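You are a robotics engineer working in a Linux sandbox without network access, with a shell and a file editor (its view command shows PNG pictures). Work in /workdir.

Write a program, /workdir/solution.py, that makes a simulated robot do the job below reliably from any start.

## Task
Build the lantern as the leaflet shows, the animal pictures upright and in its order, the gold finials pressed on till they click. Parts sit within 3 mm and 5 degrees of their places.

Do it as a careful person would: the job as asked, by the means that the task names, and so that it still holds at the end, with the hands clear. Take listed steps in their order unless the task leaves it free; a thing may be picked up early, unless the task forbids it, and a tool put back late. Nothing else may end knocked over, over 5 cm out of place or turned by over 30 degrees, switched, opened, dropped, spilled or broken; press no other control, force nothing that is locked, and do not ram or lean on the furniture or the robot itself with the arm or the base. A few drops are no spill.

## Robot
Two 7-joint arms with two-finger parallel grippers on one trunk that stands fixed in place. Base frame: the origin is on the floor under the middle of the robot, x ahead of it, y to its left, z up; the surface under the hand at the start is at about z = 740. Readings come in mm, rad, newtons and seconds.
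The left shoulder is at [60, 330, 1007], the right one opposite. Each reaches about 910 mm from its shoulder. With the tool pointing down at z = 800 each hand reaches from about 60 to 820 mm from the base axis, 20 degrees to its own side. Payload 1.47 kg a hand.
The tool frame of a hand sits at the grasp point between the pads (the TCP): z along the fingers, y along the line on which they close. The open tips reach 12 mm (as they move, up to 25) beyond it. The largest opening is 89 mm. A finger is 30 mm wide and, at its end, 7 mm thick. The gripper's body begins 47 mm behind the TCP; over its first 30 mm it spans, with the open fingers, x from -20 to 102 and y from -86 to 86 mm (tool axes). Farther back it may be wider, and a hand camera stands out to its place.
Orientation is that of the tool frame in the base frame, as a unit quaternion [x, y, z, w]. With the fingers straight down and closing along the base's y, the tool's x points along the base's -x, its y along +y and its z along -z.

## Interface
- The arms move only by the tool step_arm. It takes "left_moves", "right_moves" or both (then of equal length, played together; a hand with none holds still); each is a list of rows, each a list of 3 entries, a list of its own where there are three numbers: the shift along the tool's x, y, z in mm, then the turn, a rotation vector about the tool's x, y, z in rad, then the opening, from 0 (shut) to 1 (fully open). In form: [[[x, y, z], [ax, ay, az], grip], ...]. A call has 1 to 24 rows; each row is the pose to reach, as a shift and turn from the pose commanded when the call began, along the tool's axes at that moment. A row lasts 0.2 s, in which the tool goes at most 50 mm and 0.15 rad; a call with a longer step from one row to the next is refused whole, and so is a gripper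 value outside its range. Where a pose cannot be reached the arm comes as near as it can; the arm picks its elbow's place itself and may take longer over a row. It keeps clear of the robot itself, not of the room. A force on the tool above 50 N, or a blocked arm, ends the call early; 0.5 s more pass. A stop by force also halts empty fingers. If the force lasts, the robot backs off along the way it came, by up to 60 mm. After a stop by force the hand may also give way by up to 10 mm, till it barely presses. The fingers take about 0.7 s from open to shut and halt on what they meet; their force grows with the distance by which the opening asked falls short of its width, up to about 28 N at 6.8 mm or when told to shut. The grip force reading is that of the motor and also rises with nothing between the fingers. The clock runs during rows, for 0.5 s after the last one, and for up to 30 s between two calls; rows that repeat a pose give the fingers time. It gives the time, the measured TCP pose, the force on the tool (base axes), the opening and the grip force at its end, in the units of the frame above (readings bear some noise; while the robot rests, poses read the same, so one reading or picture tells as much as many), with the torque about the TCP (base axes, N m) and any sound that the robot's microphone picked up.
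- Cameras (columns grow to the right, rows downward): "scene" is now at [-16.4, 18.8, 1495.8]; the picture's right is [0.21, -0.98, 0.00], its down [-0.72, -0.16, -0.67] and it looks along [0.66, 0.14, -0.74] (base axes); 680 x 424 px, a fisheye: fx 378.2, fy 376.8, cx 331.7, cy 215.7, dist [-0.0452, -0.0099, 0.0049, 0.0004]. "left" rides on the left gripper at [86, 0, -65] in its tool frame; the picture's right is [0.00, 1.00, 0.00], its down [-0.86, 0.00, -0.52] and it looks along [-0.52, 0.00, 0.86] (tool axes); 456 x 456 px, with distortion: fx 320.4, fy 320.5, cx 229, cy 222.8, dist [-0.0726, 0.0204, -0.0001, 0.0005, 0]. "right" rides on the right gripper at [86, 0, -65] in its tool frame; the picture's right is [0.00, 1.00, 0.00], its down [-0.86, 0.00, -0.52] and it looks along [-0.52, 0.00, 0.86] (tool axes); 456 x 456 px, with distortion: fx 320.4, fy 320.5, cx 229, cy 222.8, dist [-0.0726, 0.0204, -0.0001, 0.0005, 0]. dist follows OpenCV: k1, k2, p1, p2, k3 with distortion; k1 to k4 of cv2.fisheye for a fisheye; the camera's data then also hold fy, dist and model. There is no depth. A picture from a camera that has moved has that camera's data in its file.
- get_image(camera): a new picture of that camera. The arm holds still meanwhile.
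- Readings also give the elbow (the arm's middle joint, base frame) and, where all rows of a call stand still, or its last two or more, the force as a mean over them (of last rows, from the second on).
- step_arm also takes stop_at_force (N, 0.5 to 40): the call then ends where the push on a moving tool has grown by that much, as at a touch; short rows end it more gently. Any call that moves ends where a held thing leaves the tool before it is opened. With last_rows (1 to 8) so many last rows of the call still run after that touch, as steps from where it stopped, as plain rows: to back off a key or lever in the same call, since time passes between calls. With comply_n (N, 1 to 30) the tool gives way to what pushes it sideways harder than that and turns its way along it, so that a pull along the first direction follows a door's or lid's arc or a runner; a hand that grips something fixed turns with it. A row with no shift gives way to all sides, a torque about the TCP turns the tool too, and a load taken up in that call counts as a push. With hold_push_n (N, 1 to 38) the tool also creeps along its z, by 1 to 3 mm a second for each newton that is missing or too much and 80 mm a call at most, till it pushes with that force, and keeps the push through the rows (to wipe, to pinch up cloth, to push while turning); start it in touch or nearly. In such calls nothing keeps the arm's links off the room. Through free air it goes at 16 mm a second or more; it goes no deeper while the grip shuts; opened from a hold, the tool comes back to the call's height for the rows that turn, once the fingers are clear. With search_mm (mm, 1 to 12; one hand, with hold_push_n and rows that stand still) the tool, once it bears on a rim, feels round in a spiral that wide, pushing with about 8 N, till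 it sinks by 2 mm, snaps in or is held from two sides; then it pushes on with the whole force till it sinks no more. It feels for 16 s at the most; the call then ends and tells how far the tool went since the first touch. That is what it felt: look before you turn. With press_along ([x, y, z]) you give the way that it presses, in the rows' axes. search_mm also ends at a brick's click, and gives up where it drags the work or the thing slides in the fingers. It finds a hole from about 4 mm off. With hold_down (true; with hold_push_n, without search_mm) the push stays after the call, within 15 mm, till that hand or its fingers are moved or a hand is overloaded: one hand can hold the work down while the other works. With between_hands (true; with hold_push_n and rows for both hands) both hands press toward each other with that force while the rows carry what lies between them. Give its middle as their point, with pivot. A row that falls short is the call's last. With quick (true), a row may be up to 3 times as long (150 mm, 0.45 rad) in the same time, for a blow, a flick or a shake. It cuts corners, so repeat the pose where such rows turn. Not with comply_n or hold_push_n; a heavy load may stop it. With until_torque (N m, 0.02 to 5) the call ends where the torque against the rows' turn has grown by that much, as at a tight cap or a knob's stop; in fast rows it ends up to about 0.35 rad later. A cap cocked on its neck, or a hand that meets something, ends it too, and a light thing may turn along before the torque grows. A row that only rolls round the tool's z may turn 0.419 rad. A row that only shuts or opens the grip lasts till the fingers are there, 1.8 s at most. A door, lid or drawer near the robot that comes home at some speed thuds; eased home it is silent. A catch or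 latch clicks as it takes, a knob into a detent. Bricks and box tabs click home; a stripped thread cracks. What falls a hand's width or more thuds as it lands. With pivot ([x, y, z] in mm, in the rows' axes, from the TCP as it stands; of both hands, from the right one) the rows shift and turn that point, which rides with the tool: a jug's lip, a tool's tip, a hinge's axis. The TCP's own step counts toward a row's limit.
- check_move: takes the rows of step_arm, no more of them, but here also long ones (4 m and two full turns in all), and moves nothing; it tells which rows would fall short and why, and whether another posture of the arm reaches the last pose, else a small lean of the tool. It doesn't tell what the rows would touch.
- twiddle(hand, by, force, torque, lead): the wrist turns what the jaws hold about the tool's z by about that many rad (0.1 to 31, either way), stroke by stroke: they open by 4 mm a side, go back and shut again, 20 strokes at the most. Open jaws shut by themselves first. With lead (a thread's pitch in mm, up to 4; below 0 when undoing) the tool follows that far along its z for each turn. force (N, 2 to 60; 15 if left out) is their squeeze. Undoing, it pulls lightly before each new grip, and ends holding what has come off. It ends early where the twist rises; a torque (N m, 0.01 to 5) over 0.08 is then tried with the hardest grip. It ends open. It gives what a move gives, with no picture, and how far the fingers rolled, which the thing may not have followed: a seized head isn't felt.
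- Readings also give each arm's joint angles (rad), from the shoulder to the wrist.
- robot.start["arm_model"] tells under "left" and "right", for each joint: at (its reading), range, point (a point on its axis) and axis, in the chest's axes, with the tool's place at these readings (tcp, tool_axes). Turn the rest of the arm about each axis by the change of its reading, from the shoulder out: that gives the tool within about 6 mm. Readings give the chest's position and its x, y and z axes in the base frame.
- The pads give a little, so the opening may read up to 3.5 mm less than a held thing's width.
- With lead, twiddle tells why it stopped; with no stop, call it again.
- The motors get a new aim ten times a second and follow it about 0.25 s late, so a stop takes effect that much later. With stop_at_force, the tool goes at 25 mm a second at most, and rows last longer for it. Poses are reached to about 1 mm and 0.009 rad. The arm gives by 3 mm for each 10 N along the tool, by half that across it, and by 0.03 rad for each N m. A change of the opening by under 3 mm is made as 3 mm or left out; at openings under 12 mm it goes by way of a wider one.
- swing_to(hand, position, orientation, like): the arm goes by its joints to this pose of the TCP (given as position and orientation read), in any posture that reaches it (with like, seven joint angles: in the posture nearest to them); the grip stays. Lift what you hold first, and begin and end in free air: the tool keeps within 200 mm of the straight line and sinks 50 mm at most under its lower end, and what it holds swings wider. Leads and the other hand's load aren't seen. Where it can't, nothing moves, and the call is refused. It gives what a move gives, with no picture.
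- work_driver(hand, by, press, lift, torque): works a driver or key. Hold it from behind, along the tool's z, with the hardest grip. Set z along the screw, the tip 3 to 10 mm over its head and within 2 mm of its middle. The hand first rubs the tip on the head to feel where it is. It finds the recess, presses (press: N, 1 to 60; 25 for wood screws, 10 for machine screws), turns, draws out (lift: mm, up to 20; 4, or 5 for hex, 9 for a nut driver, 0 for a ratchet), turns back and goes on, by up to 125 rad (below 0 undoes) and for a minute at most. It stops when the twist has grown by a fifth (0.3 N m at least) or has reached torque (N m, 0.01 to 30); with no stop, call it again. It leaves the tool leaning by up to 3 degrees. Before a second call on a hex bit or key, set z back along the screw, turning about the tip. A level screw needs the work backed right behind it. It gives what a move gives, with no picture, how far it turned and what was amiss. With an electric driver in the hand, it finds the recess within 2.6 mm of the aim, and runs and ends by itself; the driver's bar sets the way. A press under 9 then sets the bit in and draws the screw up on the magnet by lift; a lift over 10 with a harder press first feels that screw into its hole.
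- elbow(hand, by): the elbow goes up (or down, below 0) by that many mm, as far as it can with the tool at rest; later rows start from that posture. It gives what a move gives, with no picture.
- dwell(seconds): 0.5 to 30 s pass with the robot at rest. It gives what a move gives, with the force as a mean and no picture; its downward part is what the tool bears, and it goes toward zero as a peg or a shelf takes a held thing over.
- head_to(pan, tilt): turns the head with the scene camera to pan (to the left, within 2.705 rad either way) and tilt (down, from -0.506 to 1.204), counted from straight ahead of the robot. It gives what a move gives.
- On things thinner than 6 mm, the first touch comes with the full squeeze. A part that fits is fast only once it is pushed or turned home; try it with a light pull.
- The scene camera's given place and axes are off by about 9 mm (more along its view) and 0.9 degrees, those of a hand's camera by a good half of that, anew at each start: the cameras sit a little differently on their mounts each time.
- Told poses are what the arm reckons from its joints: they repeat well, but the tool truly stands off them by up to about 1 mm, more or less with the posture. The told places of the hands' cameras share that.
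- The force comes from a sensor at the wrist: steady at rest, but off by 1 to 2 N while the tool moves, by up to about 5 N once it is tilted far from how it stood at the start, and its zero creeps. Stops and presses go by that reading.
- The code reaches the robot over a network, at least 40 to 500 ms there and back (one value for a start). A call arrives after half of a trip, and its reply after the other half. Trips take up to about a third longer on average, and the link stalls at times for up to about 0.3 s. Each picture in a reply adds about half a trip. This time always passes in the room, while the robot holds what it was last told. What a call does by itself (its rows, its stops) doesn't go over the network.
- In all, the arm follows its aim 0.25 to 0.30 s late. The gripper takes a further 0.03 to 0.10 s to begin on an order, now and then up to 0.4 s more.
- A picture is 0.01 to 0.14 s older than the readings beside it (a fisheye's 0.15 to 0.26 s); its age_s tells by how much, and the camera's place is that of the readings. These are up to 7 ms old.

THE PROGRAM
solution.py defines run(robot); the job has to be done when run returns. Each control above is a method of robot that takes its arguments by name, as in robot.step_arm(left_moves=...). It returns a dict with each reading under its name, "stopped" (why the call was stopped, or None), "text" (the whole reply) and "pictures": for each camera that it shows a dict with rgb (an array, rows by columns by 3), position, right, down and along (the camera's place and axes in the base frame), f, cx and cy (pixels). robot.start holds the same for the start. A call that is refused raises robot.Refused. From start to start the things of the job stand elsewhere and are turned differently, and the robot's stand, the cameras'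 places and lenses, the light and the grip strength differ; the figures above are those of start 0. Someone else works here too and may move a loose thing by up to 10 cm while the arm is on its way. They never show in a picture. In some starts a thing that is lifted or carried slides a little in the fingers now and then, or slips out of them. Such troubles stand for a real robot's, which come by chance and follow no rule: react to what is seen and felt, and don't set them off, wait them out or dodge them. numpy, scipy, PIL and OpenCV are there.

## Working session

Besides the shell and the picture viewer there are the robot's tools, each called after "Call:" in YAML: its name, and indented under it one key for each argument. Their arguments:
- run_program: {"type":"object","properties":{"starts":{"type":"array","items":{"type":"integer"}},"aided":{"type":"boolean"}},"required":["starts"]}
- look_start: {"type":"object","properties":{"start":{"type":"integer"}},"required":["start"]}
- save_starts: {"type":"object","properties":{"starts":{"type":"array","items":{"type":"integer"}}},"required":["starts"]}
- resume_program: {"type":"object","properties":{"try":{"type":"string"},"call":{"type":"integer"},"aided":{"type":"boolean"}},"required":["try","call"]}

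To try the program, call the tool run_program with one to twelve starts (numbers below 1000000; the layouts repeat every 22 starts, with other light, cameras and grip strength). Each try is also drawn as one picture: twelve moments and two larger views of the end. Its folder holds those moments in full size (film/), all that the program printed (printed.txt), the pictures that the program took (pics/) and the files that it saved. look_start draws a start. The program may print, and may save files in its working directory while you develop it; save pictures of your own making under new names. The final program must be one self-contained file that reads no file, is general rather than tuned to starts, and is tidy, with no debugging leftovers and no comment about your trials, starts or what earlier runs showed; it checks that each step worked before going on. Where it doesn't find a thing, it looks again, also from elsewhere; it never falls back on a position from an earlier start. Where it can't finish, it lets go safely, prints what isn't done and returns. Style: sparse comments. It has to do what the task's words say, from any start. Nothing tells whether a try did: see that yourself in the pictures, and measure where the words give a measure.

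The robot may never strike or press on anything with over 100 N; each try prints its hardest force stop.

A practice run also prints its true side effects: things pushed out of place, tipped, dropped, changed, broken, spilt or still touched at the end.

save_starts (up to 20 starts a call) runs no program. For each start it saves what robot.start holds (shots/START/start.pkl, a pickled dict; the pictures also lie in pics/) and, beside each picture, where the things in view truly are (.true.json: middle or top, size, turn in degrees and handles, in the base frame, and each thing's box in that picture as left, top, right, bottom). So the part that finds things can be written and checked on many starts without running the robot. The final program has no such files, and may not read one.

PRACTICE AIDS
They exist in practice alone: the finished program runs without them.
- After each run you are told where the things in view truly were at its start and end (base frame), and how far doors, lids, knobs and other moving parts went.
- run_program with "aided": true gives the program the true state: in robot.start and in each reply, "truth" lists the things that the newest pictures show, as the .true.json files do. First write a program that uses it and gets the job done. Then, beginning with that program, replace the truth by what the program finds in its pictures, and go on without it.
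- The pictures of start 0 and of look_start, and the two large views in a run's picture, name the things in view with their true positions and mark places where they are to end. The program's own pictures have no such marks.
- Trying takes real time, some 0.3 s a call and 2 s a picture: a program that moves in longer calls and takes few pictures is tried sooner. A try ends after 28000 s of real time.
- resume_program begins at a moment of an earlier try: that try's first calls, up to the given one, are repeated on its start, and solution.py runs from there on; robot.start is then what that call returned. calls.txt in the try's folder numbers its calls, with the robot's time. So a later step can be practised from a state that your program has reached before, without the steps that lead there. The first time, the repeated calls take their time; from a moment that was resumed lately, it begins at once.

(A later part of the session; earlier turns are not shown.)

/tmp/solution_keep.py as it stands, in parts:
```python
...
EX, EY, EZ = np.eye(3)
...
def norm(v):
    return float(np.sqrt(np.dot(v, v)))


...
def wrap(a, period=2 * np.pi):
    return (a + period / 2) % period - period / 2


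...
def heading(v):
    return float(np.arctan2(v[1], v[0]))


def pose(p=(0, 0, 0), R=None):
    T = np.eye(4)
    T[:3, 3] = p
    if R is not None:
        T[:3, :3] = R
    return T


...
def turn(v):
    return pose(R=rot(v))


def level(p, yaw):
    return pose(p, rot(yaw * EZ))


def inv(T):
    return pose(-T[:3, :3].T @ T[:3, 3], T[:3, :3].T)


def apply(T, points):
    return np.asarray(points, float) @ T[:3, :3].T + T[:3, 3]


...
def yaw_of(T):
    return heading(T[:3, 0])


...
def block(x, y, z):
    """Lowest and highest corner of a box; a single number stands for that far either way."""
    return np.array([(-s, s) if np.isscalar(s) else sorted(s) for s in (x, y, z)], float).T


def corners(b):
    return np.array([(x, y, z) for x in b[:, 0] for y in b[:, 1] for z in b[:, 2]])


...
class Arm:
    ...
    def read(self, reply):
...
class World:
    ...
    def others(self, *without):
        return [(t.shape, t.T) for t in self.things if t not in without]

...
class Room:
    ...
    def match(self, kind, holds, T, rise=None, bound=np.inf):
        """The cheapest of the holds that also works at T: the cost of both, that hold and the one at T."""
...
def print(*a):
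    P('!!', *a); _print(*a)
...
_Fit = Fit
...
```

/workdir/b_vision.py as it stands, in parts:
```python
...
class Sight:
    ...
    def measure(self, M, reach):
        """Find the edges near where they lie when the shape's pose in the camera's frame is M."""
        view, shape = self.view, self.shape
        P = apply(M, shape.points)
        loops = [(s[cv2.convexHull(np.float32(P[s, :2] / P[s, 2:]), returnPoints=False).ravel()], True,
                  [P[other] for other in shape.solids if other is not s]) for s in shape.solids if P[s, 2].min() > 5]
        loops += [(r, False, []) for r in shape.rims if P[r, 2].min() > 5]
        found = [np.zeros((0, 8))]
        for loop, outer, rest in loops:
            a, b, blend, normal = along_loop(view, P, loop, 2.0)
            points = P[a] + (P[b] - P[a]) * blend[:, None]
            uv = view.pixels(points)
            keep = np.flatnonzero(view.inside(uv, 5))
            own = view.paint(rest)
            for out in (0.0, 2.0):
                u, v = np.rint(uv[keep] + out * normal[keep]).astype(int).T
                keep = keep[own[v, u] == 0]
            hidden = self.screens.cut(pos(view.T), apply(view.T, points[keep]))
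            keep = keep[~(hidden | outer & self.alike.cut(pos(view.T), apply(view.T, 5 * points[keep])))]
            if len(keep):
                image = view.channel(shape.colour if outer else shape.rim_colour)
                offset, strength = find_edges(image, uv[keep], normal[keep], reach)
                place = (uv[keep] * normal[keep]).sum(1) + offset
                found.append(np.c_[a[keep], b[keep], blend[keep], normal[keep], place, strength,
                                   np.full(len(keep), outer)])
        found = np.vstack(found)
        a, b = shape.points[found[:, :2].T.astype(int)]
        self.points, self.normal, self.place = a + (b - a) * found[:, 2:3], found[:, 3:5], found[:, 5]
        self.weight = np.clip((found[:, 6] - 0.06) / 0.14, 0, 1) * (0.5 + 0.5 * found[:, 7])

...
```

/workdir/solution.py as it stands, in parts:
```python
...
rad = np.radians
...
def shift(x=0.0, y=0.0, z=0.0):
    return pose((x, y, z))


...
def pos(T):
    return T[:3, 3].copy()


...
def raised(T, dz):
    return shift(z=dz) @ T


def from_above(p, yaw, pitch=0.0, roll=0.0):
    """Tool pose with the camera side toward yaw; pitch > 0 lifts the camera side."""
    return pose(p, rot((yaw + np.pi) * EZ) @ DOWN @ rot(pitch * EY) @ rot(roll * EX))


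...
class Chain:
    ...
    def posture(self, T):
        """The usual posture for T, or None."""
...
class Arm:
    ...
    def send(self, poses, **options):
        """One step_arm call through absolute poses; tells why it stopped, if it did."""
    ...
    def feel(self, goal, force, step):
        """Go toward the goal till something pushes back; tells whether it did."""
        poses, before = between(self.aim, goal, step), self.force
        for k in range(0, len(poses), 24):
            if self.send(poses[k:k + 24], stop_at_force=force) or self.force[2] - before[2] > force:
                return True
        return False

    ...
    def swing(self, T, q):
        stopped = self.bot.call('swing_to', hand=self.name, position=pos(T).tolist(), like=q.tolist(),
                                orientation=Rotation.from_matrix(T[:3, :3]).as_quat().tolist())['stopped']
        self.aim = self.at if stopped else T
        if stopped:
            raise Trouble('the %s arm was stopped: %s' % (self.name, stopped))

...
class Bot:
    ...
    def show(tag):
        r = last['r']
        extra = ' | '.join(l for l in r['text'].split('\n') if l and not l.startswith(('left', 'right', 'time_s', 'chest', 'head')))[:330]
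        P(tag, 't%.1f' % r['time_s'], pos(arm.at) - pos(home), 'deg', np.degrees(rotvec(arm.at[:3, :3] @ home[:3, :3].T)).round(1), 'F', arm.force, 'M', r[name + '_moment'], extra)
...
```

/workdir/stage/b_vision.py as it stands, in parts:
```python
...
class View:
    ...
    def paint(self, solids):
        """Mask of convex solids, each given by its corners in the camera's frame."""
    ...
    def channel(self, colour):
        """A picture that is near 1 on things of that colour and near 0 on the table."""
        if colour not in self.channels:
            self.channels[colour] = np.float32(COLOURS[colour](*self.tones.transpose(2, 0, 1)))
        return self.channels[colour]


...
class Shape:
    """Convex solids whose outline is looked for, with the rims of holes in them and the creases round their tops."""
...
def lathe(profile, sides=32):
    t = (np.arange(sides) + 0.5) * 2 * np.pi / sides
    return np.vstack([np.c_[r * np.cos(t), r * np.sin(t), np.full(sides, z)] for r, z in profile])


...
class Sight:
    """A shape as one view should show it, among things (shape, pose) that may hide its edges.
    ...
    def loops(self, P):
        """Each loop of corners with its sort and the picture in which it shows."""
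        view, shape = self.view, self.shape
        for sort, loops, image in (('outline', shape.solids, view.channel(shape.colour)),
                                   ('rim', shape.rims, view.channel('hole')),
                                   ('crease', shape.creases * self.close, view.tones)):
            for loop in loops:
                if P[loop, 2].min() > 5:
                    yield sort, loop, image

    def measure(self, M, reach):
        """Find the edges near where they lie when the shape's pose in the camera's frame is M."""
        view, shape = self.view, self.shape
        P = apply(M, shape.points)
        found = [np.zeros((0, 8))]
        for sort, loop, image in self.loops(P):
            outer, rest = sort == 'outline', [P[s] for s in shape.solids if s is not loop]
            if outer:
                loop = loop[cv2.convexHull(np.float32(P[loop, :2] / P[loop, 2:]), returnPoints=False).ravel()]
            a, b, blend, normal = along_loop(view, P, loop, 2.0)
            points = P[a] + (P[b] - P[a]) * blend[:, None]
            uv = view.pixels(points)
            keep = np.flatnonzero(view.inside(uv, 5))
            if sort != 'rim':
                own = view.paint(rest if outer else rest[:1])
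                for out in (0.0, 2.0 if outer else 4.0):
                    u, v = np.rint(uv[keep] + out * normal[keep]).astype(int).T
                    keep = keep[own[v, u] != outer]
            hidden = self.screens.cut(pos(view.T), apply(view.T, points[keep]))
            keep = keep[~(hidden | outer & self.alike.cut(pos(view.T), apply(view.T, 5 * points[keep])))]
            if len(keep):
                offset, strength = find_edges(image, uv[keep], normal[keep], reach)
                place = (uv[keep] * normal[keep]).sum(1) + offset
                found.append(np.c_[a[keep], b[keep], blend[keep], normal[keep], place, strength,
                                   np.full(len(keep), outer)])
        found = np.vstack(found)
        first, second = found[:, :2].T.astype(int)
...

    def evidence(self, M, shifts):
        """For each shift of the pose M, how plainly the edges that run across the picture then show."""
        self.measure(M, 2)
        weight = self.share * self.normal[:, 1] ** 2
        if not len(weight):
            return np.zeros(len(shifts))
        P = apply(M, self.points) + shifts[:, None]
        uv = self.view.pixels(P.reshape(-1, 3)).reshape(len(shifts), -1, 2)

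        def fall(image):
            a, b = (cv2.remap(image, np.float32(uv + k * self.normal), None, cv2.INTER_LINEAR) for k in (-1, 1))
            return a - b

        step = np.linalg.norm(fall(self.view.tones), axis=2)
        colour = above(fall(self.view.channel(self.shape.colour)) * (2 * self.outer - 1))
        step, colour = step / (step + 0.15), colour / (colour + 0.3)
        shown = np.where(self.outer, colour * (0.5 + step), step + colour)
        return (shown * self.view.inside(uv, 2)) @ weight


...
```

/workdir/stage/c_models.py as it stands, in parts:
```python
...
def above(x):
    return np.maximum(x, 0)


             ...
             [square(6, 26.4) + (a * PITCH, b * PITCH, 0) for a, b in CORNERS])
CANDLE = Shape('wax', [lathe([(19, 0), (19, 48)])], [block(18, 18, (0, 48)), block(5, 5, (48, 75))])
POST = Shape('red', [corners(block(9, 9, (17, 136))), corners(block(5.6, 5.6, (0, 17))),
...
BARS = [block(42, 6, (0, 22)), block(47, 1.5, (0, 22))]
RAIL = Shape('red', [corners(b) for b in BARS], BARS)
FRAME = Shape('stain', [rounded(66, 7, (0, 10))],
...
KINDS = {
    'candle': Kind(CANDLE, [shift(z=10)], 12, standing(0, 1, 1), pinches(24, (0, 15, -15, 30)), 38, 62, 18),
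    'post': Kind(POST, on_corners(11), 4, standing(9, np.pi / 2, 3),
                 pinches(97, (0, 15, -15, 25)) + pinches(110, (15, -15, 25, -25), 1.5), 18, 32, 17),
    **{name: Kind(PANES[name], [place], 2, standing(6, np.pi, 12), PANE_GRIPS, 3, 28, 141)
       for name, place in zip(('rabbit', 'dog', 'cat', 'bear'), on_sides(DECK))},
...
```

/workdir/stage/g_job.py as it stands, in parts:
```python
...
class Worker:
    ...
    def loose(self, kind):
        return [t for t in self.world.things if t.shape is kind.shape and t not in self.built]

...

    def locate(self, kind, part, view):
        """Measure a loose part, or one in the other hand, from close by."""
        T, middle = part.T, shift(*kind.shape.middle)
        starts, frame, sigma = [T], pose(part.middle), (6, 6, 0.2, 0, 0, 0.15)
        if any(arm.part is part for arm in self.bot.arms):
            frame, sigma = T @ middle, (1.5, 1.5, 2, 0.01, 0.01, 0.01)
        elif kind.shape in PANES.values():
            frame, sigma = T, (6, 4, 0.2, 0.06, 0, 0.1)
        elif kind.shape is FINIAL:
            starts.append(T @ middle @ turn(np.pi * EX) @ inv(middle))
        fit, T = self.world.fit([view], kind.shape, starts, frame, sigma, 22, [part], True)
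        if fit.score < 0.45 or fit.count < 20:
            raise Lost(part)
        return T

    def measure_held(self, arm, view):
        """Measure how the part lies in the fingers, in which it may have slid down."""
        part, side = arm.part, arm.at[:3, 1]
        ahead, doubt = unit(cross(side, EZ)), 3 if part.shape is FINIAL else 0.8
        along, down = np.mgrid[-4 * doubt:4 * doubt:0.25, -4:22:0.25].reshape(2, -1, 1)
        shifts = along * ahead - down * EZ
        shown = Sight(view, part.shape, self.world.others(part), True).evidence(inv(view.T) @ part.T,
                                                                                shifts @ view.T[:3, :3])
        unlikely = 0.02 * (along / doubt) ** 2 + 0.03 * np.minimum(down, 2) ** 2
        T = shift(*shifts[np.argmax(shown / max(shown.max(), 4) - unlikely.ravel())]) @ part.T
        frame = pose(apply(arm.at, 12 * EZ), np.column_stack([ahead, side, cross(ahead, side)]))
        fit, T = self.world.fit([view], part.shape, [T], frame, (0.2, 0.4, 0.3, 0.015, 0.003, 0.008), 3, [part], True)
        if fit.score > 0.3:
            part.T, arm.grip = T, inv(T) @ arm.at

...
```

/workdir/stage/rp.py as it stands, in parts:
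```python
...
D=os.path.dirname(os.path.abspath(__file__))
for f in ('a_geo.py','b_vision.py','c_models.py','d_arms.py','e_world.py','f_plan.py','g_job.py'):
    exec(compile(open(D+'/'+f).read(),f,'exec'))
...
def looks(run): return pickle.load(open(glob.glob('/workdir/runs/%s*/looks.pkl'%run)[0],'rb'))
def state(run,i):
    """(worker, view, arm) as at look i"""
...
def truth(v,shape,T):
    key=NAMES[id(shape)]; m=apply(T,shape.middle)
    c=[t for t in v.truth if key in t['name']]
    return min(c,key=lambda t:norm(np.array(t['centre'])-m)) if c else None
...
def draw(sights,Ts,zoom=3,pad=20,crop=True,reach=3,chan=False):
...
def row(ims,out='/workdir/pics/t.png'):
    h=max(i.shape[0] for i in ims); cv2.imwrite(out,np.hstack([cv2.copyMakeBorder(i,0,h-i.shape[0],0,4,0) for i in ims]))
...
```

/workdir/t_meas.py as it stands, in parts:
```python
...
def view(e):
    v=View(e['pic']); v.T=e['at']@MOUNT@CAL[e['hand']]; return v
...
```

```bash
cd /workdir && cut -c1-480 runs/024_start103/log.txt
```

```text
   truth [(' post', [539.0, 151.0, 850.0]), (' post', [642.0, 48.0, 830.0]), (' post', [642.0, 152.0, 830.0])]
== offset (2, 0)
above t250.6 [ 1.9  0.2 -0.1] deg [0. 0. 0.] F [-0.2  0.  -0.3] M [0.01, -0.04, 0.01] 
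touch t252.1 [ 1.3  0.8 -5. ] deg [ 0.  -0.1  0. ] F [ 0.1 -0.1 -0.1] M [0.04, 0.01, 0.01] stopped in row 4 (left hand): the force on the tool changed by as much as was asked; the commanded pose now lies on the row's line, as far along as the tool got
search t270.4 [ -2.4   2.5 -21.6] deg [-0.6  0.1 -0.1] F [-1.5 -4.  10.3] M [-0.32, 0.16, -0.06] the left tool went since the first touch: [-4.4, 2.3, -1.0]
dwell t271.5 [ -2.3   2.5 -21.6] deg [-0.6  0.1 -0. ] F [-1.3 -3.8 10.2] M [-0.36, 0.18, -0.03] 
   truth [(' post', [536.0, 154.0, 830.0]), (' post', [642.0, 48.0, 830.0]), (' post', [642.0, 152.0, 830.0])]
up4 t272.8 [ -2.6   2.7 -21.5] deg [-0.7 -0.1 -0. ] F [ 0.9 -4.6  3.5] M [-0.45, -0.04, -0.04] 
up t275.3 [-2.5  2.3  0. ] deg [-0.8 -0.3 -0. ] F [-0.1 -0.1 -0.2] M [0.01, -0.01, 0.02] 
== offset (-2.2, 1)
above t276.4 [-2.1  1.3  0.1] deg [-0.2 -0.2  0. ] F [0.  0.1 0.1] M [-0.02, -0.01, 0.01] 
touch t278.0 [-2.7  1.3 -6.2] deg [-0.2 -0.2  0. ] F [ 0.  -0.1 -0.2] M [0.01, -0.01, 0.01] stopped in row 5 (left hand): the force on the tool changed by as much as was asked; the commanded pose now lies on the row's line, as far along as the tool got
search t296.5 [  0.3  -1.3 -23. ] deg [ 0.5 -0.9 -0.7] F [0.3 4.2 9. ] M [0.37, -0.13, 0.06] the left tool went since the first touch: [1.5, -2.0, -1.3]
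dwell t297.6 [  0.8  -1.1 -23. ] deg [ 0.3 -0.6 -0.5] F [-0.1  4.1  9.2] M [0.36, -0.14, 0.04] 
   truth [(' post', [539.0, 151.0, 830.0]), (' post', [642.0, 48.0, 830.0]), (' post', [642.0, 152.0, 830.0])]
up4 t298.9 [ -0.4  -1.5 -22.9] deg [ 0.6 -0.6  0. ] F [1.8 2.7 3.2] M [0.27, -0.29, 0.02] 
up t301.4 [-0.4 -1.   0.3] deg [ 0.1 -0.3 -0.2] F [-0.2 -0.2 -0.5] M [0.02, -0.04, 0.01] 
== offset (0.5, -2.5)
above t302.3 [ 1.1 -3.1 -0.1] deg [ 0.2 -0.3  0.3] F [-0.1  0.1 -0.4] M [-0.02, -0.02, 0.01] 
touch t303.9 [ 1.1 -3.2 -6.3] deg [ 0.1 -0.3  0.3] F [-0.2 -0.2  0. ] M [0.04, -0.05, 0.02] stopped in row 5 (left hand): the force on the tool changed by as much as was asked; the commanded pose now lies on the row's line, as far along as the tool got
search t311.9 [  0.8   0.6 -23.9] deg [-0.1  0.   0.3] F [-0.6  0.3  0.8] M [0.03, 0.04, 0.02] the left tool went since the first touch: [-0.2, 3.7, -17.7] | stopped in row 3 (left hand): it sank and bears again, or is held from two sides; the commanded pose is now the measured one
dwell t313.0 [  0.9   0.5 -23.9] deg [-0.1  0.   0.3] F [-1.3  0.4  0.3] M [0.04, 0.1, 0.0] 
   truth [(' post', [539.0, 152.0, 830.0]), (' post', [642.0, 48.0, 830.0]), (' post', [642.0, 152.0, 830.0])]
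up4 t314.3 [  1.2   0.7 -19.5] deg [-0.1 -0.1  0.3] F [-0.8  0.   0.1] M [0.01, 0.05, 0.0] 
up t315.8 [1.  0.8 0.3] deg [-0.2 -0.2  0.3] F [-0.1 -0.1 -0.3] M [0.0, -0.02, 0.02] 
== offset (-1.2, -1.2)
above t316.7 [-1.2 -2.2 -0.7] deg [-0.2 -0.3 -0.2] F [-0.4  0.2 -0.3] M [-0.01, -0.04, 0.02] 
touch t318.6 [-0.4 -0.7 -8.9] deg [ 0.  -0.3 -0.1] F [-0.5  0.3  0.5] M [0.05, -0.03, 0.01] stopped in row 6 (left hand): the force on the tool changed by as much as was asked; the commanded pose now lies on the row's line, as far along as the tool got
search t337.1 [  0.6   1.8 -25.2] deg [-0.3 -0.7 -0.6] F [ 1.6 -1.6  3.4] M [-0.12, -0.21, 0.04] the left tool went since the first touch: [1.3, 2.6, -1.0]
dwell t338.2 [  0.6   1.8 -25.2] deg [-0.3 -0.7 -0.6] F [ 1.7 -1.8  3.3] M [-0.09, -0.19, 0.03] 
   truth [(' post', [539.0, 153.0, 830.0]), (' post', [642.0, 48.0, 830.0]), (' post', [642.0, 152.0, 830.0])]
up4 t339.5 [ -0.5   1.4 -24.7] deg [-0.5 -0.5 -0.7] F [ 2.1 -2.4 -1.8] M [-0.18, -0.23, 0.04] 
up t342.0 [-0.4  0.9 -0.5] deg [-0.3 -0.7 -0.6] F [-0.2 -0.1 -0.1] M [0.02, -0.04, 0.01] 
```

Call:
resume_program:
  try: "023_start103"
  call: 357
  aided: true

```text
start 103: the program ran to its end; ended at 713 s after 34 calls; force stops 0; side effects: ln rail3 is still touched; picture: runs/025_start103/film.png
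truly, at the start (base frame, mm): electric candle middle [649.0, -290.0, 778.0], turned -116.0 degrees; grooved post middle [730.0, 309.0, 828.0], turned -92.0 degrees; grooved post middle [729.0, 259.0, 828.0], turned -92.0 degrees; grooved post middle [727.0, 209.0, 828.0], turned -92.0 degrees; grooved post middle [726.0, 159.0, 828.0], turned -92.0 degrees; rabbit pane middle [677.0, 559.0, 794.0], turned -83.0 degrees; fret rail middle [787.0, -174.0, 751.0], turned -86.0 degrees; dog pane middle [691.0, 439.0, 794.0], turned -83.0 degrees; fret rail middle [523.0, -125.0, 751.0], turned -115.0 degrees; cat pane middle [727.0, -128.0, 794.0], turned -89.0 degrees; fret rail middle [426.0, 50.0, 751.0], turned -135.0 degrees; bear pane middle [729.0, -248.0, 794.0], turned -89.0 degrees; fret rail middle [584.0, -211.0, 751.0], turned -90.0 degrees; top frame middle [469.0, 276.0, 761.0], turned -87.0 degrees; lantern roof middle [563.0, 433.0, 770.0], turned -103.0 degrees; gold finial middle [620.0, -346.0, 749.0], turned -161.0 degrees
truly, at the end (base frame, mm): electric candle middle [590.0, 101.0, 788.0], turned 128.0 degrees; grooved post middle [538.0, 152.0, 830.0], turned 178.0 degrees; grooved post middle [642.0, 47.0, 830.0], turned -180.0 degrees; grooved post middle [642.0, 152.0, 830.0], turned -179.0 degrees; grooved post middle [538.0, 45.0, 830.0], turned 0.0 degrees; rabbit pane middle [538.0, 99.0, 816.0], turned -90.0 degrees; dog pane middle [590.0, 46.0, 816.0], turned 1.0 degrees; fret rail middle [534.0, 96.0, 875.0], turned -86.0 degrees; cat pane middle [642.0, 99.0, 816.0], turned -90.0 degrees; fret rail middle [590.0, 45.0, 875.0], turned 1.0 degrees; fret rail middle [590.0, 150.0, 904.0], turned 180.0 degrees; top frame middle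 [469.0, 276.0, 761.0], turned -87.0 degrees; lantern roof middle [563.0, 433.0, 770.0], turned -103.0 degrees; gold finial middle [569.0, 253.0, 749.0], turned 37.0 degrees; gold finial middle [701.0, 4.0, 749.0], turned -84.0 degrees; gold finial middle [757.0, -5.0, 749.0], turned 120.0 degrees
```

```bash
cd /workdir && cut -c1-330 runs/025_start103/log.txt | sed -e 's/stopped in row . (right hand): the force on the tool changed.*/STOP/'
```

```text
   truth [(' post', [538.0, 152.0, 830.0]), (' post', [642.0, 48.0, 830.0]), (' post', [642.0, 152.0, 830.0]), (' post', [538.0, 48.0, 830.0]), (' rail', [538.0, 100.0, 887.0]), (' rail', [589.0, 48.0, 875.0]), (' rail', [592.0, 152.0, 903.0])]
== offset (2, 0)
above t610.7 [1.5 0.1 1. ] deg [0. 0. 0.] F [-0.4 -0.6 -0.4] M [0.11, -0.08, 0.01] 
touch t612.4 [ 1.7  0.6 -4.9] deg [-0.  -0.1  0. ] F [-0.2 -0.2  0.5] M [0.04, -0.07, -0.01] STOP
search t629.7 [ 2.2  0.3 -6.5] deg [ 0.3 -1.1  1.1] F [-1.3 -0.9  7.3] M [-0.01, -0.4, -0.04] the right tool went since the first touch: [-0.1, -0.3, -1.2]
dwell t630.8 [ 2.3  0.3 -6.5] deg [ 0.3 -1.1  1. ] F [-1.3 -0.8  7. ] M [-0.01, -0.42, -0.05] 
   truth [(' post', [538.0, 152.0, 830.0]), (' post', [642.0, 48.0, 830.0]), (' post', [644.0, 152.0, 830.0]), (' post', [538.0, 48.0, 830.0]), (' rail', [538.0, 101.0, 875.0]), (' rail', [590.0, 48.0, 875.0]), (' rail', [594.0, 152.0, 897.0])]
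up4 t632.1 [ 1.8 -0.1 -6. ] deg [-0.  -0.5  2.1] F [-1.  -0.8  3.6] M [0.09, -0.27, -0.02] 
up t634.1 [ 1.8  0.5 -0.1] deg [-0.2 -0.4  2.1] F [-0.4 -0.2 -0.6] M [0.05, -0.08, -0.02] 
== offset (-2.2, 1)
above t635.4 [-2.   0.4 -0.3] deg [ 0.4 -0.4  0.3] F [-0.2 -0.4 -0.8] M [0.07, -0.05, 0.0] 
touch t638.9 [ -2.2   0.8 -27.9] deg [ 0.4 -0.4  0.3] F [-0.3  0.   0.1] M [0.02, -0.08, -0.02] stopped in row 14 (right hand): the force on the tool changed by as much as was asked; the commanded pose now lies on the row's line, as far along as the tool got
search t656.2 [ -1.7  -0.4 -29.2] deg [ 0.6 -0.7 -0.8] F [ 0.5 -0.2  6.6] M [0.1, -0.13, 0.05] the right tool went since the first touch: [0.4, -1.9, -0.8]
dwell t657.3 [ -1.7  -0.4 -29.2] deg [ 0.6 -0.7 -0.8] F [0.4 0.1 6.9] M [0.05, -0.12, 0.01] 
   truth [(' post', [538.0, 152.0, 830.0]), (' post', [642.0, 47.0, 830.0]), (' post', [642.0, 151.0, 830.0]), (' post', [538.0, 46.0, 830.0]), (' rail', [537.0, 96.0, 875.0]), (' rail', [589.0, 45.0, 875.0]), (' rail', [590.0, 151.0, 875.0])]
up4 t658.6 [ -1.6  -0.9 -28.7] deg [ 0.2 -0.6  0. ] F [0.2 0.2 3. ] M [0.05, -0.19, -0.02] 
up t661.4 [-1.6 -1.4 -0.3] deg [ 0.4 -0.2  0.2] F [-0.1 -0.4 -0.3] M [0.08, -0.03, 0.0] 
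== offset (0.5, -2.5)
above t662.2 [ 0.8 -2.  -0.4] deg [ 0.  -0.4 -0.3] F [-0.5 -0.1 -0.6] M [0.03, -0.1, -0.02] 
touch t664.0 [ 1.4 -1.6 -5.7] deg [ 0.1 -0.7 -0.5] F [-0.6 -0.5  0.2] M [0.08, -0.12, -0.01] STOP
search t681.3 [ 1.6 -1.8 -6.8] deg [ 0.3 -1.3 -1.3] F [-1.4 -0.1  7. ] M [0.06, -0.43, 0.01] the right tool went since the first touch: [-0.4, -0.6, -1.2]
dwell t682.4 [ 1.7 -1.9 -6.9] deg [ 0.3 -1.3 -1.3] F [-1.4  0.1  6.9] M [0.02, -0.44, 0.0] 
   truth [(' post', [538.0, 152.0, 830.0]), (' post', [642.0, 47.0, 830.0]), (' post', [643.0, 151.0, 830.0]), (' post', [538.0, 46.0, 830.0]), (' rail', [536.0, 96.0, 875.0]), (' rail', [589.0, 46.0, 875.0]), (' rail', [593.0, 149.0, 897.0])]
up4 t683.7 [ 1.1 -3.2 -6.7] deg [ 0.3 -0.9 -0.2] F [-0.8 -0.1  3.7] M [0.06, -0.26, 0.0] 
up t685.9 [ 1.1 -2.8  0.8] deg [ 0.2 -0.8 -0.3] F [-0.2 -0.3 -0.6] M [0.06, -0.06, -0.01] 
== offset (-1.2, -1.2)
above t686.7 [-0.7 -0.7  0.5] deg [ 0.1 -0.2  0.1] F [-0.4 -0.5  0.1] M [0.1, -0.08, 0.0] 
touch t690.3 [ -0.9  -0.7 -28.8] deg [ 0.1 -0.1  0.2] F [ 0.1 -0.2  0.2] M [0.06, -0.01, -0.01] stopped in row 14 (right hand): the force on the tool changed by as much as was asked; the commanded pose now lies on the row's line, as far along as the tool got
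search t707.6 [ -0.9  -1.5 -29.1] deg [ 0.3 -0.4 -0.8] F [0.  0.2 7.2] M [0.08, 0.02, 0.06] the right tool went since the first touch: [-0.1, -1.7, -0.2]
dwell t708.7 [ -0.9  -1.6 -29.1] deg [ 0.3 -0.4 -0.9] F [0.1 0.2 7.2] M [0.07, 0.05, 0.01] 
   truth [(' post', [538.0, 152.0, 830.0]), (' post', [642.0, 47.0, 830.0]), (' post', [642.0, 150.0, 830.0]), (' post', [538.0, 45.0, 830.0]), (' rail', [535.0, 95.0, 875.0]), (' rail', [590.0, 45.0, 875.0]), (' rail', [590.0, 150.0, 875.0])]
up4 t710.0 [ -0.8  -1.6 -29.1] deg [ 0.1 -0.4  0.1] F [0.4 0.3 3.8] M [0.06, -0.12, -0.02] 
up t712.8 [-1.  -1.7 -0.2] deg [ 0.3 -0.5  0.2] F [-0.3 -0.1 -0.2] M [0.03, -0.06, -0.02] 
```

```bash
cd /workdir
cat > stage/exp1.py <<'E'

np.set_printoptions(precision=2, suppress=True, linewidth=200)
def run(robot):
    out = open('log.txt', 'w')
    def P(*a): print(*a, file=out, flush=True)
    bot = Bot(robot); L, R = bot.arms
    rng = np.random.default_rng(0)
    def spot(arm, T):
        arm.swing(T, arm.chain.posture(T))
        for mode in ('plain', 'slow', 'twice'):
            first, second = [], []
            for k in range(8):
                G = shift(*rng.uniform(-2, 2, 2)) @ T
                if mode == 'plain': hs = (8, 6, 4)
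                else: hs = (9, 9, 7, 5.5, 4.5, 4)
                arm.send([raised(arm.at, 8)] + [raised(G, h) for h in hs])
                first.append((pos(arm.at) - pos(G))[:2])
                if mode == 'twice':
                    arm.send([raised(G, h) for h in (3, 2.5, 2)])
                arm.feel(raised(G, -1), 5, 1.5)
                second.append((pos(arm.at) - pos(G))[:2]); arm.aim = arm.at
            P(arm.name, pos(T), mode, 'first', np.mean(first, 0), np.std(first, 0), 'second', np.mean(second, 0), np.std(second, 0))
    spot(R, from_above((590, 50, 1000), 0, rad(15))) if 0 else None
    R.swing(from_above((400, -330, 1100), 0), R.chain.posture(from_above((400, -330, 1100), 0)))
    spot(L, from_above((540, 150, 960), 0)); spot(L, from_above((640, 50, 960), rad(-90)))
    T = from_above((260, 540, 1100), rad(45)); L.swing(T, L.chain.posture(T))
    spot(R, from_above((590, 150, 960), 0, rad(15))); spot(R, from_above((540, 50, 960), rad(90)))
E
cat stage/{a_geo,b_vision,c_models,d_arms}.py stage/exp1.py > solution.py
```

```text
(no output)
```

Call:
run_program:
  starts: [0]
  aided: true

```text
start 0: the program ran to its end; ended at 387 s after 230 calls; force stops 0; side effects: none; picture: runs/026_start0/film.png
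truly, at the start (base frame, mm): electric candle middle [666.0, 199.0, 778.0], turned 113.0 degrees; grooved post middle [693.0, 441.0, 828.0], turned -85.0 degrees; grooved post middle [698.0, 391.0, 828.0], turned -85.0 degrees; grooved post middle [702.0, 341.0, 828.0], turned -85.0 degrees; grooved post middle [707.0, 292.0, 828.0], turned -85.0 degrees; rabbit pane middle [625.0, 685.0, 794.0], turned -79.0 degrees; fret rail middle [475.0, -93.0, 751.0], turned 3.0 degrees; dog pane middle [648.0, 567.0, 794.0], turned -79.0 degrees; fret rail middle [477.0, -202.0, 751.0], turned 171.0 degrees; cat pane middle [605.0, -45.0, 794.0], turned -93.0 degrees; fret rail middle [617.0, -308.0, 751.0], turned 125.0 degrees; bear pane middle [599.0, -165.0, 794.0], turned -93.0 degrees; fret rail middle [493.0, -8.0, 751.0], turned 175.0 degrees; top frame middle [483.0, 436.0, 761.0], turned -99.0 degrees; lantern roof middle [396.0, 673.0, 770.0], turned 4.0 degrees; gold finial middle [413.0, 271.0, 749.0], turned -57.0 degrees
truly, at the end (base frame, mm): electric candle middle [666.0, 199.0, 778.0], turned 113.0 degrees; grooved post middle [693.0, 441.0, 828.0], turned -85.0 degrees; grooved post middle [698.0, 391.0, 828.0], turned -85.0 degrees; grooved post middle [702.0, 341.0, 828.0], turned -85.0 degrees; grooved post middle [707.0, 292.0, 828.0], turned -85.0 degrees; rabbit pane middle [625.0, 685.0, 794.0], turned -79.0 degrees; fret rail middle [475.0, -93.0, 751.0], turned 3.0 degrees; dog pane middle [648.0, 567.0, 794.0], turned -79.0 degrees; fret rail middle [477.0, -202.0, 751.0], turned 171.0 degrees; cat pane middle [605.0, -45.0, 794.0], turned -93.0 degrees; fret rail middle [617.0, -308.0, 751.0], turned 125.0 degrees; bear pane middle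 [599.0, -165.0, 794.0], turned -93.0 degrees; fret rail middle [493.0, -8.0, 751.0], turned 175.0 degrees; top frame middle [483.0, 436.0, 761.0], turned -99.0 degrees; lantern roof middle [396.0, 673.0, 770.0], turned 4.0 degrees; gold finial middle [413.0, 271.0, 749.0], turned -57.0 degrees
```

```bash
cd /workdir && cat runs/026*/log.txt
```

```text
left [540. 150. 960.] plain first [0.27 0.17] [0.39 0.23] second [-0.27 -0.15] [0.35 0.27]
left [540. 150. 960.] slow first [-0.02  0.06] [0.34 0.15] second [ 0.   -0.08] [0.28 0.19]
left [540. 150. 960.] twice first [0.01 0.14] [0.48 0.23] second [0.03 0.04] [0.24 0.46]
left [640.  50. 960.] plain first [0.09 0.25] [0.27 0.29] second [-0.08 -0.24] [0.35 0.31]
left [640.  50. 960.] slow first [ 0.16 -0.15] [0.48 0.23] second [-0.18  0.1 ] [0.47 0.27]
left [640.  50. 960.] twice first [-0.04  0.04] [0.41 0.31] second [-0.13 -0.05] [0.36 0.35]
right [590. 150. 960.] plain first [-0.14 -0.02] [0.16 0.35] second [0.16 0.02] [0.27 0.3 ]
right [590. 150. 960.] slow first [-0.13  0.13] [0.33 0.38] second [ 0.15 -0.15] [0.39 0.25]
right [590. 150. 960.] twice first [-0.18 -0.1 ] [0.42 0.41] second [-0.03  0.15] [0.33 0.5 ]
right [540.  50. 960.] plain first [0.01 0.05] [0.39 0.21] second [-0.01 -0.05] [0.31 0.26]
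right [540.  50. 960.] slow first [-0.16  0.22] [0.3  0.47] second [ 0.22 -0.24] [0.19 0.42]
right [540.  50. 960.] twice first [-0.08 -0.14] [0.34 0.39] second [ 0.26 -0.18] [0.26 0.39]
```

```bash
cd /workdir/stage && python3 - <<'E'
import re
def sub(f,a,b,n=1):
    s=open(f).read(); assert s.count(a)>=1,(f,a); open(f,'w').write(s.replace(a,b) if n==0 else s.replace(a,b,n))
sub('b_vision.py',"own = view.paint(rest if outer else rest[:1])","own = view.paint(rest)")
sub('b_vision.py','''    def evidence(self, M, shifts):
        """For each shift of the pose M, how plainly the edges that run across the picture then show."""
        self.measure(M, 2)
        weight = self.share * self.normal[:, 1] ** 2
        if not len(weight):
            return np.zeros(len(shifts))
        P = apply(M, self.points) + shifts[:, None]
''','''    def evidence(self, T, shifts, upright=1.0):
        """For each shift of the pose T, how plainly the edges then show; those upright in the picture may count less."""
        M = inv(self.view.T) @ T
        self.measure(M, 2)
        weight = self.share * (self.normal ** 2 @ (upright, 1))
        if not len(weight):
            return np.zeros(len(shifts))
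        P = apply(M, self.points) + (shifts @ self.view.T[:3, :3])[:, None]
''')
sub('b_vision.py','''        colour = above(fall(self.view.channel(self.shape.colour)) * (2 * self.outer - 1))
''','''        colour = fall(self.view.channel(self.shape.colour))
        colour = np.where(self.outer, above(colour), np.abs(colour))
''')
sub('c_models.py',"CANDLE = Shape('wax', [lathe([(19, 0), (19, 48)])], [block(18, 18, (0, 48)), block(5, 5, (48, 75))])",
"CANDLE = Shape('wax', [lathe([(19, 0), (19, 50)])], [block(18, 18, (0, 50)), block(5, 5, (50, 75))],\n               creases=[lathe([(19, 50)])])")
sub('c_models.py',"RAIL = Shape('red', [corners(b) for b in BARS], BARS)",
'''END = np.array([(42, -6, 22), (42, -1.5, 22), (47, -1.5, 22), (47, 1.5, 22), (42, 1.5, 22), (42, 6, 22)])
RAIL = Shape('red', [corners(b) for b in BARS], BARS, creases=[np.vstack([END, END * (-1, -1, 1)])])''')
sub('g_job.py','''        fit, T = self.world.fit([view], kind.shape, starts, frame, sigma, 22, [part], True)
        if fit.score < 0.45''','''        T = self.world.fit([view], kind.shape, starts, frame, sigma, 22, [part], True)[1]
        T = self.sharpen(view, part, T)
        fit, T = self.world.fit([view], kind.shape, [T], frame, np.array(sigma) / 3, 3, [part], True)
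        if fit.score < 0.45''')
sub('g_job.py','''    def locate(self, kind, part, view):''','''    def sharpen(self, view, part, T):
        """Of the level poses around T, the one at which most of the part's edges show."""
        sight, middle = Sight(view, part.shape, self.world.others(part), True), pose(apply(T, part.shape.middle))
        shifts = np.mgrid[-8:8.1:0.4, -4:4.1:0.4, :1].reshape(3, -1).T @ level((0, 0, 0), heading(view.T[:3, 0]) + np.pi / 2)[:3, :3].T
        turned = [middle @ turn(rad(a) * EZ) @ inv(middle) @ T for a in (0, -2, 2)]
        shown = np.array([sight.evidence(S, shifts) for S in turned])
        a, k = np.unravel_index(np.argmax(shown), shown.shape)
        return shift(*shifts[k]) @ turned[a]

    def locate(self, kind, part, view):''')
sub('g_job.py','''.evidence(inv(view.T) @ part.T,
                                                                                shifts @ view.T[:3, :3])''','''.evidence(part.T, shifts, 0)''')
E
cat > t3.py <<'E'
from rp import *
import time
def cases(pat,runs):
    for r in runs:
        d=glob.glob('/workdir/runs/%s*'%r)[0]; i=None
        for l in open(d+'/log.txt'):
            if l.startswith(' look'): i=int(l.split()[1])
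            m=re.match(pat,l)
            if m: yield r,i,m.group(1),l
if __name__=='__main__':
  ims=[]
  for r,i,name,l in cases(r' FIT locate (\w+)',('023_start0','023_start101','023_start103')):
    if name=='post': continue
    w,v,a=state(r,i); kind=KINDS[name]
    p=min(w.loose(kind),key=lambda t:norm(t.middle-pos(a.at)))
    t=time.time()
    try: T=w.locate(kind,p,v)
    except Lost: print(r,i,name,'LOST'); continue
    print(r[4:],i,name,apply(T,p.shape.middle)-truth(v,p.shape,T)['centre'],'%.1f'%np.degrees(wrap(yaw_of(T)-rad(truth(v,p.shape,T).get('turn_deg',0)),np.pi)),'was',l.split('ERR')[1].strip(),'%.1fs'%(time.time()-t))
    if name=='rail': ims.append(draw([Sight(v,p.shape,w.world.others(p),True)],[T],zoom=3,pad=12))
  row(ims)
E
python3 -c "
from rp import *
print(looks('023_start0')[45]['truth'][0])"; python3 t3.py
```

```text
{'name': 'electric candle', 'centre': [540.0, 200.0, 788.0], 'size': [38.0, 38.0, 75.0], 'yaw': 83.0, 'tilt': 0, 'foot_top_z': [750.0, 825.0]}
start0 18 candle [ -0.7   0.6 -13. ] 3.4 was [ -1.4   0.5 -13.9] 0.2s
start0 33 rabbit [ 0.1  2.  -0. ] -79.8 was [-0.   1.9 -0. ] 0.1s
start0 36 dog [ 0.3  0.8 -0.1] -78.8 was [ 0.3  0.8 -0.1] 0.2s
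start0 39 cat [-0.7  1.1 -0. ] 86.8 was [-0.9  0.2 -0. ] 0.1s
start0 42 bear [ 0.5  1.  -0. ] 86.9 was [ 0.6  1.  -0. ] 0.1s
start0 45 rail [-0.   0.4 -0.1] 3.3 was [-5.7  0.1  0. ] 0.2s
start0 54 rail [ 0.6  0.4 -0.1] -5.5 was [-5.1  1.1  0. ] 0.2s
start101 18 candle [ -0.2  -1.3 -13. ] -0.7 was [ -1.4  -1.3 -13.9] 0.2s
start101 33 rabbit [ 0.8 -1.2 -0. ] 66.3 was [ 1.1 -0.3 -0. ] 0.2s
start101 36 dog [ 0.9 -1.5 -0.1] 66.4 was [ 0.8 -1.5 -0.1] 0.2s
start101 39 cat [ 0.3 -0.9 -0.1] -89.0 was [ 0.2 -0.9 -0.1] 0.2s
start101 42 bear [ 0.  -0.4 -0.1] -89.1 was [-0.  -0.4 -0.1] 0.2s
023_start101 44 bear LOST
start101 47 rail [-1.  -2.  -0.1] 71.9 was [-1.  -2.  -0.1] 0.2s
start101 50 rail [-1.  -1.  -0.1] 11.5 was [-1.  -1.1 -0.1] 0.2s
start101 55 rail [-0.3 -1.1 -0. ] 15.9 was [-6.1 -3.4  0. ] 0.2s
start103 18 candle [  1.3  -0.5 -13. ] -4.6 was [  1.9  -0.9 -13.9] 0.2s
start103 35 rabbit [-0.3  0.4 -0. ] -84.0 was [-0.4 -0.8 -0. ] 0.2s
start103 38 dog [-0.1  0.4 -0.1] -84.1 was [-0.2  0.3 -0.1] 0.2s
start103 41 cat [-3.  -0.4 -0. ] -86.9 was [-1.4 -0.9 -0. ] 0.1s
start103 44 bear [ 0.1 -0.7 -0. ] -88.7 was [ 0.1 -0.6 -0. ] 0.2s
start103 47 rail [-0.4  0.2 -0.1] 65.2 was [-2.6 -5.  -0. ] 0.2s
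start103 52 rail [-0.3 -0.1 -0. ] 44.7 was [-0.3 -0.2 -0. ] 0.2s
start103 55 rail [ 0.6 -0.2 -0. ] 89.6 was [ 0.6 -2.  -0. ] 0.2s
start103 64 rail [ 1.  -0.7 -0. ] -85.2 was [ 2.4 -0.4 -0. ] 0.2s
start103 65 rail [ 2.5 -0.6 -0.1] -86.8 was [ 1.1 -0.8 -0.1] 0.2s
start103 66 rail [ 1.4 -0.9 -0.1] -85.0 was [ 1.3 -0.8 -0.1] 0.2s
start103 69 frame [1.1 1.  0. ] 3.4 was [1. 1. 0.] 0.4s
start103 73 finial [ 0.6  0.2 -0. ] 34.8 was [ 0.6  0.2 -0. ] 0.1s
```

View /workdir/pics/t.png

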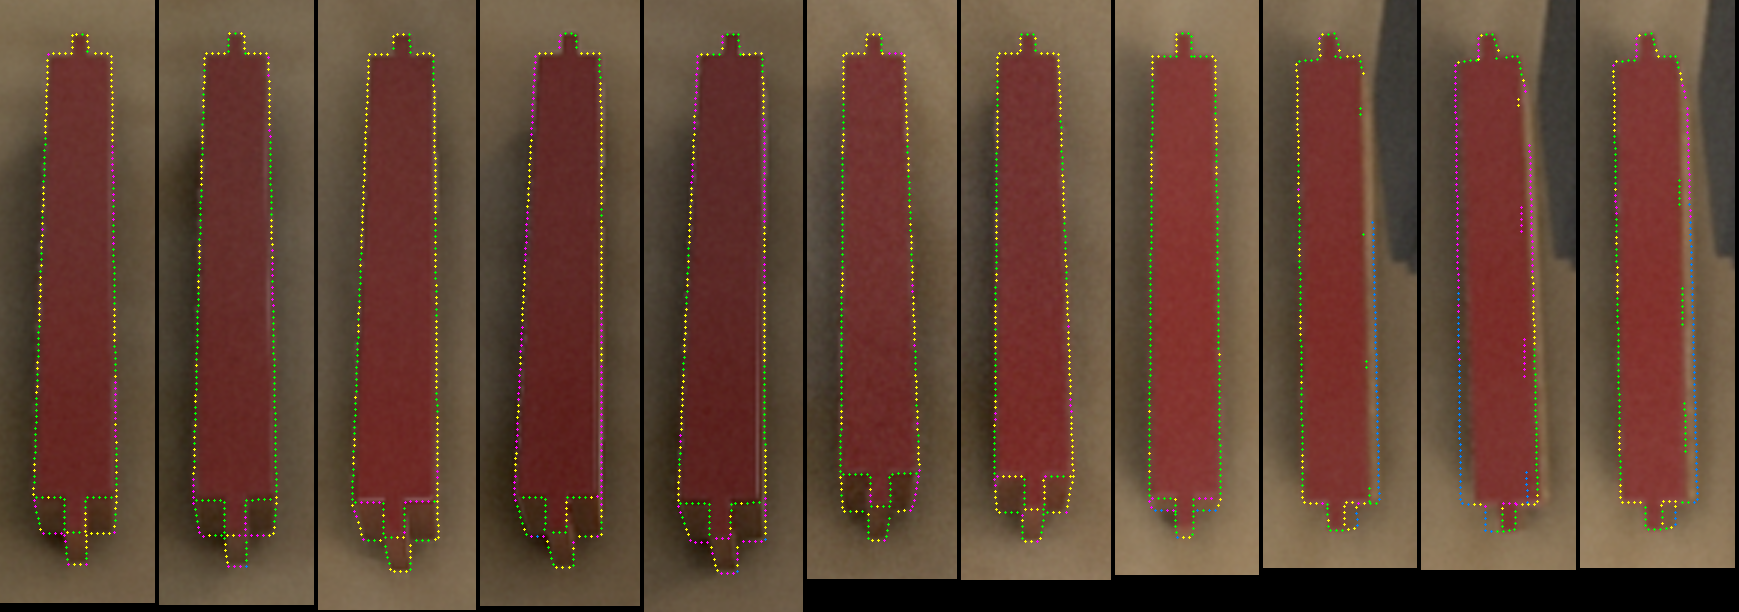

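```bash
cd /workdir/stage && cat > ed.py <<'E'
def sub(f,a,b):
    s=open('/workdir/stage/'+f).read(); assert s.count(a)==1,(f,s.count(a),a); open('/workdir/stage/'+f,'w').write(s.replace(a,b))
def cut(f,a,b,new):
    """replace from start of a up to (not including) b"""
    s=open('/workdir/stage/'+f).read(); i=s.index(a); j=s.index(b,i) if b else len(s); open('/workdir/stage/'+f,'w').write(s[:i]+new+s[j:])
E
python3 - <<'E'
from ed import *
sub('b_vision.py','''            if sort != 'rim':
                own = view.paint(rest)
                for out in (0.0, 2.0 if outer else 4.0):
                    u, v = np.rint(uv[keep] + out * normal[keep]).astype(int).T
                    keep = keep[own[v, u] != outer]
''','''            if outer:
                for solids, outs in ((rest, (0, 2)), ([P[c] for c in shape.creases * self.close], (-1.5, -4))):
                    covered = view.paint(solids)
                    for out in outs:
                        u, v = np.rint(uv[keep] + out * normal[keep]).astype(int).T
                        keep = keep[covered[v, u] == 0]
''')
sub('b_vision.py',"('crease', shape.creases * self.close, view.tones)","('crease', shape.creases * self.close, view.rgb / 90)")
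sub('g_job.py',"starts, frame, sigma, 22, [part], True)[1]","starts, frame, sigma, 22, [part])[1]")
E
sed -i "s/,0)),np.pi)),'was'/,0)),np.pi)),'%.2f'%FITS[-1].score,'was'/; s/get('turn_deg',0)/get('yaw',0)/; s/if name=='rail': ims/if name in sys.argv[1:]: ims/" t3.py
cat >> rp.py <<'E'
FITS=[]; _Fit=Fit
class Fit(_Fit):
    def __init__(s,*a,**k): _Fit.__init__(s,*a,**k); FITS.append(s)
E
python3 t3.py cat rabbit dog
```

```text
start0 18 candle [ -0.8   0.8 -13. ] 66.0 0.73 was [ -1.4   0.5 -13.9] 0.2s
start0 33 rabbit [ 0.5  0.4 -0.1] 0.5 0.99 was [-0.   1.9 -0. ] 0.2s
start0 36 dog [ 0.5  0.6 -0.1] 1.1 0.83 was [ 0.3  0.8 -0.1] 0.2s
start0 39 cat [-0.5  0.2 -0. ] 0.4 0.89 was [-0.9  0.2 -0. ] 0.2s
start0 42 bear [ 0.4  0.9 -0. ] 0.1 0.99 was [ 0.6  1.  -0. ] 0.2s
start0 45 rail [-0.4  0.4 -0. ] 0.5 0.92 was [-5.7  0.1  0. ] 0.2s
start0 54 rail [-0.1  0.3 -0. ] -0.3 0.89 was [-5.1  1.1  0. ] 0.2s
start101 18 candle [ -0.   -1.3 -13. ] -19.5 0.82 was [ -1.4  -1.3 -13.9] 0.2s
start101 33 rabbit [ 0.3 -1.2 -0. ] 0.2 0.91 was [ 1.1 -0.3 -0. ] 0.2s
start101 36 dog [ 0.9 -1.6 -0.1] 0.3 1.00 was [ 0.8 -1.5 -0.1] 0.1s
start101 39 cat [-1.1 -1.1 -0. ] -0.4 0.84 was [ 0.2 -0.9 -0.1] 0.1s
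start101 42 bear [ 0.5 -0.2 -0.1] 0.4 0.91 was [-0.  -0.4 -0.1] 0.1s
start101 44 bear [-0.1 -1.8 -0.6] 0.5 0.73 was [ 0.3 -1.2  0.5] 0.1s
start101 47 rail [-1.  -2.2 -0.1] -0.2 0.97 was [-1.  -2.  -0.1] 0.1s
start101 50 rail [-1.5 -1.  -0. ] 0.2 0.94 was [-1.  -1.1 -0.1] 0.1s
start101 55 rail [-0.9 -1.4 -0. ] -0.5 0.81 was [-6.1 -3.4  0. ] 0.1s
start103 18 candle [  1.   -0.2 -13. ] -68.4 0.96 was [  1.9  -0.9 -13.9] 0.1s
start103 35 rabbit [ 0.9 -0.6 -0. ] 0.7 0.90 was [-0.4 -0.8 -0. ] 0.1s
start103 38 dog [-0.2  0.3 -0.1] -0.2 0.85 was [-0.2  0.3 -0.1] 0.1s
start103 41 cat [-0.8 -0.9 -0. ] 0.2 0.93 was [-1.4 -0.9 -0. ] 0.1s
start103 44 bear [ 0.2 -1.3 -0. ] 0.3 1.00 was [ 0.1 -0.6 -0. ] 0.1s
start103 47 rail [-0.5 -0.1 -0. ] 0.2 0.93 was [-2.6 -5.  -0. ] 0.1s
start103 52 rail [-0.3 -0.3 -0. ] -0.0 0.98 was [-0.3 -0.2 -0. ] 0.1s
start103 55 rail [ 0.6 -0.3 -0. ] -0.3 0.96 was [ 0.6 -2.  -0. ] 0.1s
start103 64 rail [ 0.8 -0.7 -0. ] 0.6 1.00 was [ 2.4 -0.4 -0. ] 0.1s
start103 65 rail [ 1.  -0.9 -0.1] 0.5 1.00 was [ 1.1 -0.8 -0.1] 0.1s
start103 66 rail [ 1.  -0.9 -0.1] 0.5 0.98 was [ 1.3 -0.8 -0.1] 0.1s
start103 69 frame [1.3 1.1 0.2] -89.7 0.52 was [1. 1. 0.] 0.3s
start103 73 finial [ 0.6  0.2 -0. ] -1.9 0.65 was [ 0.6  0.2 -0. ] 0.1s
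```

View /workdir/pics/t.png

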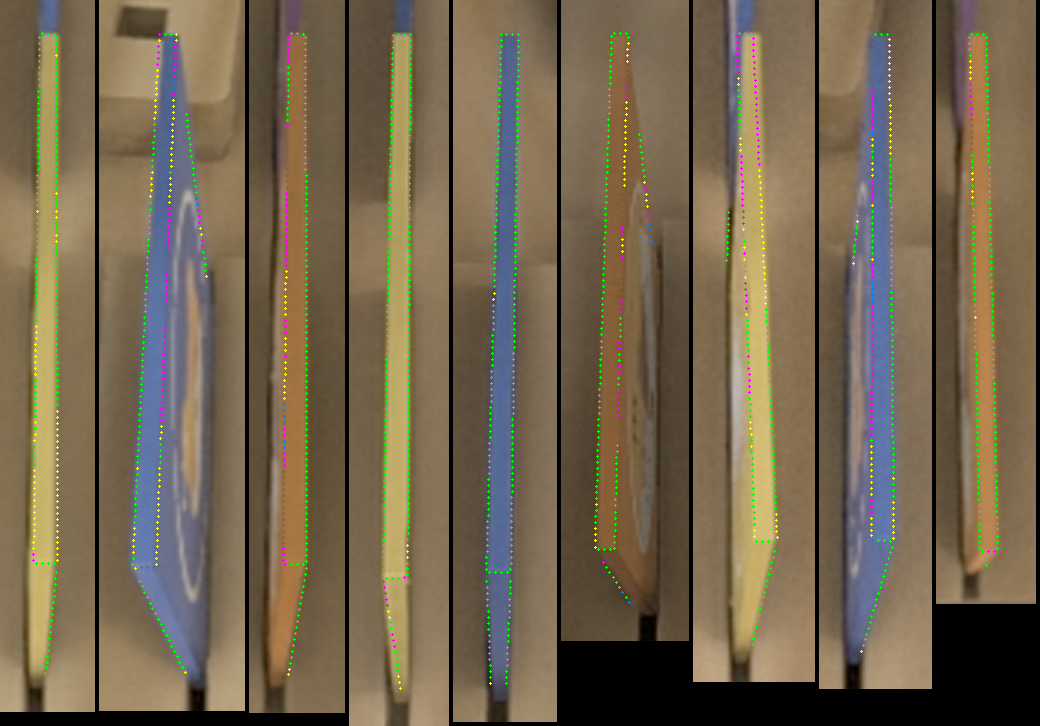

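```bash
cd /workdir/stage && python3 t3.py frame finial candle >/dev/null
```

```text
(no output)
```

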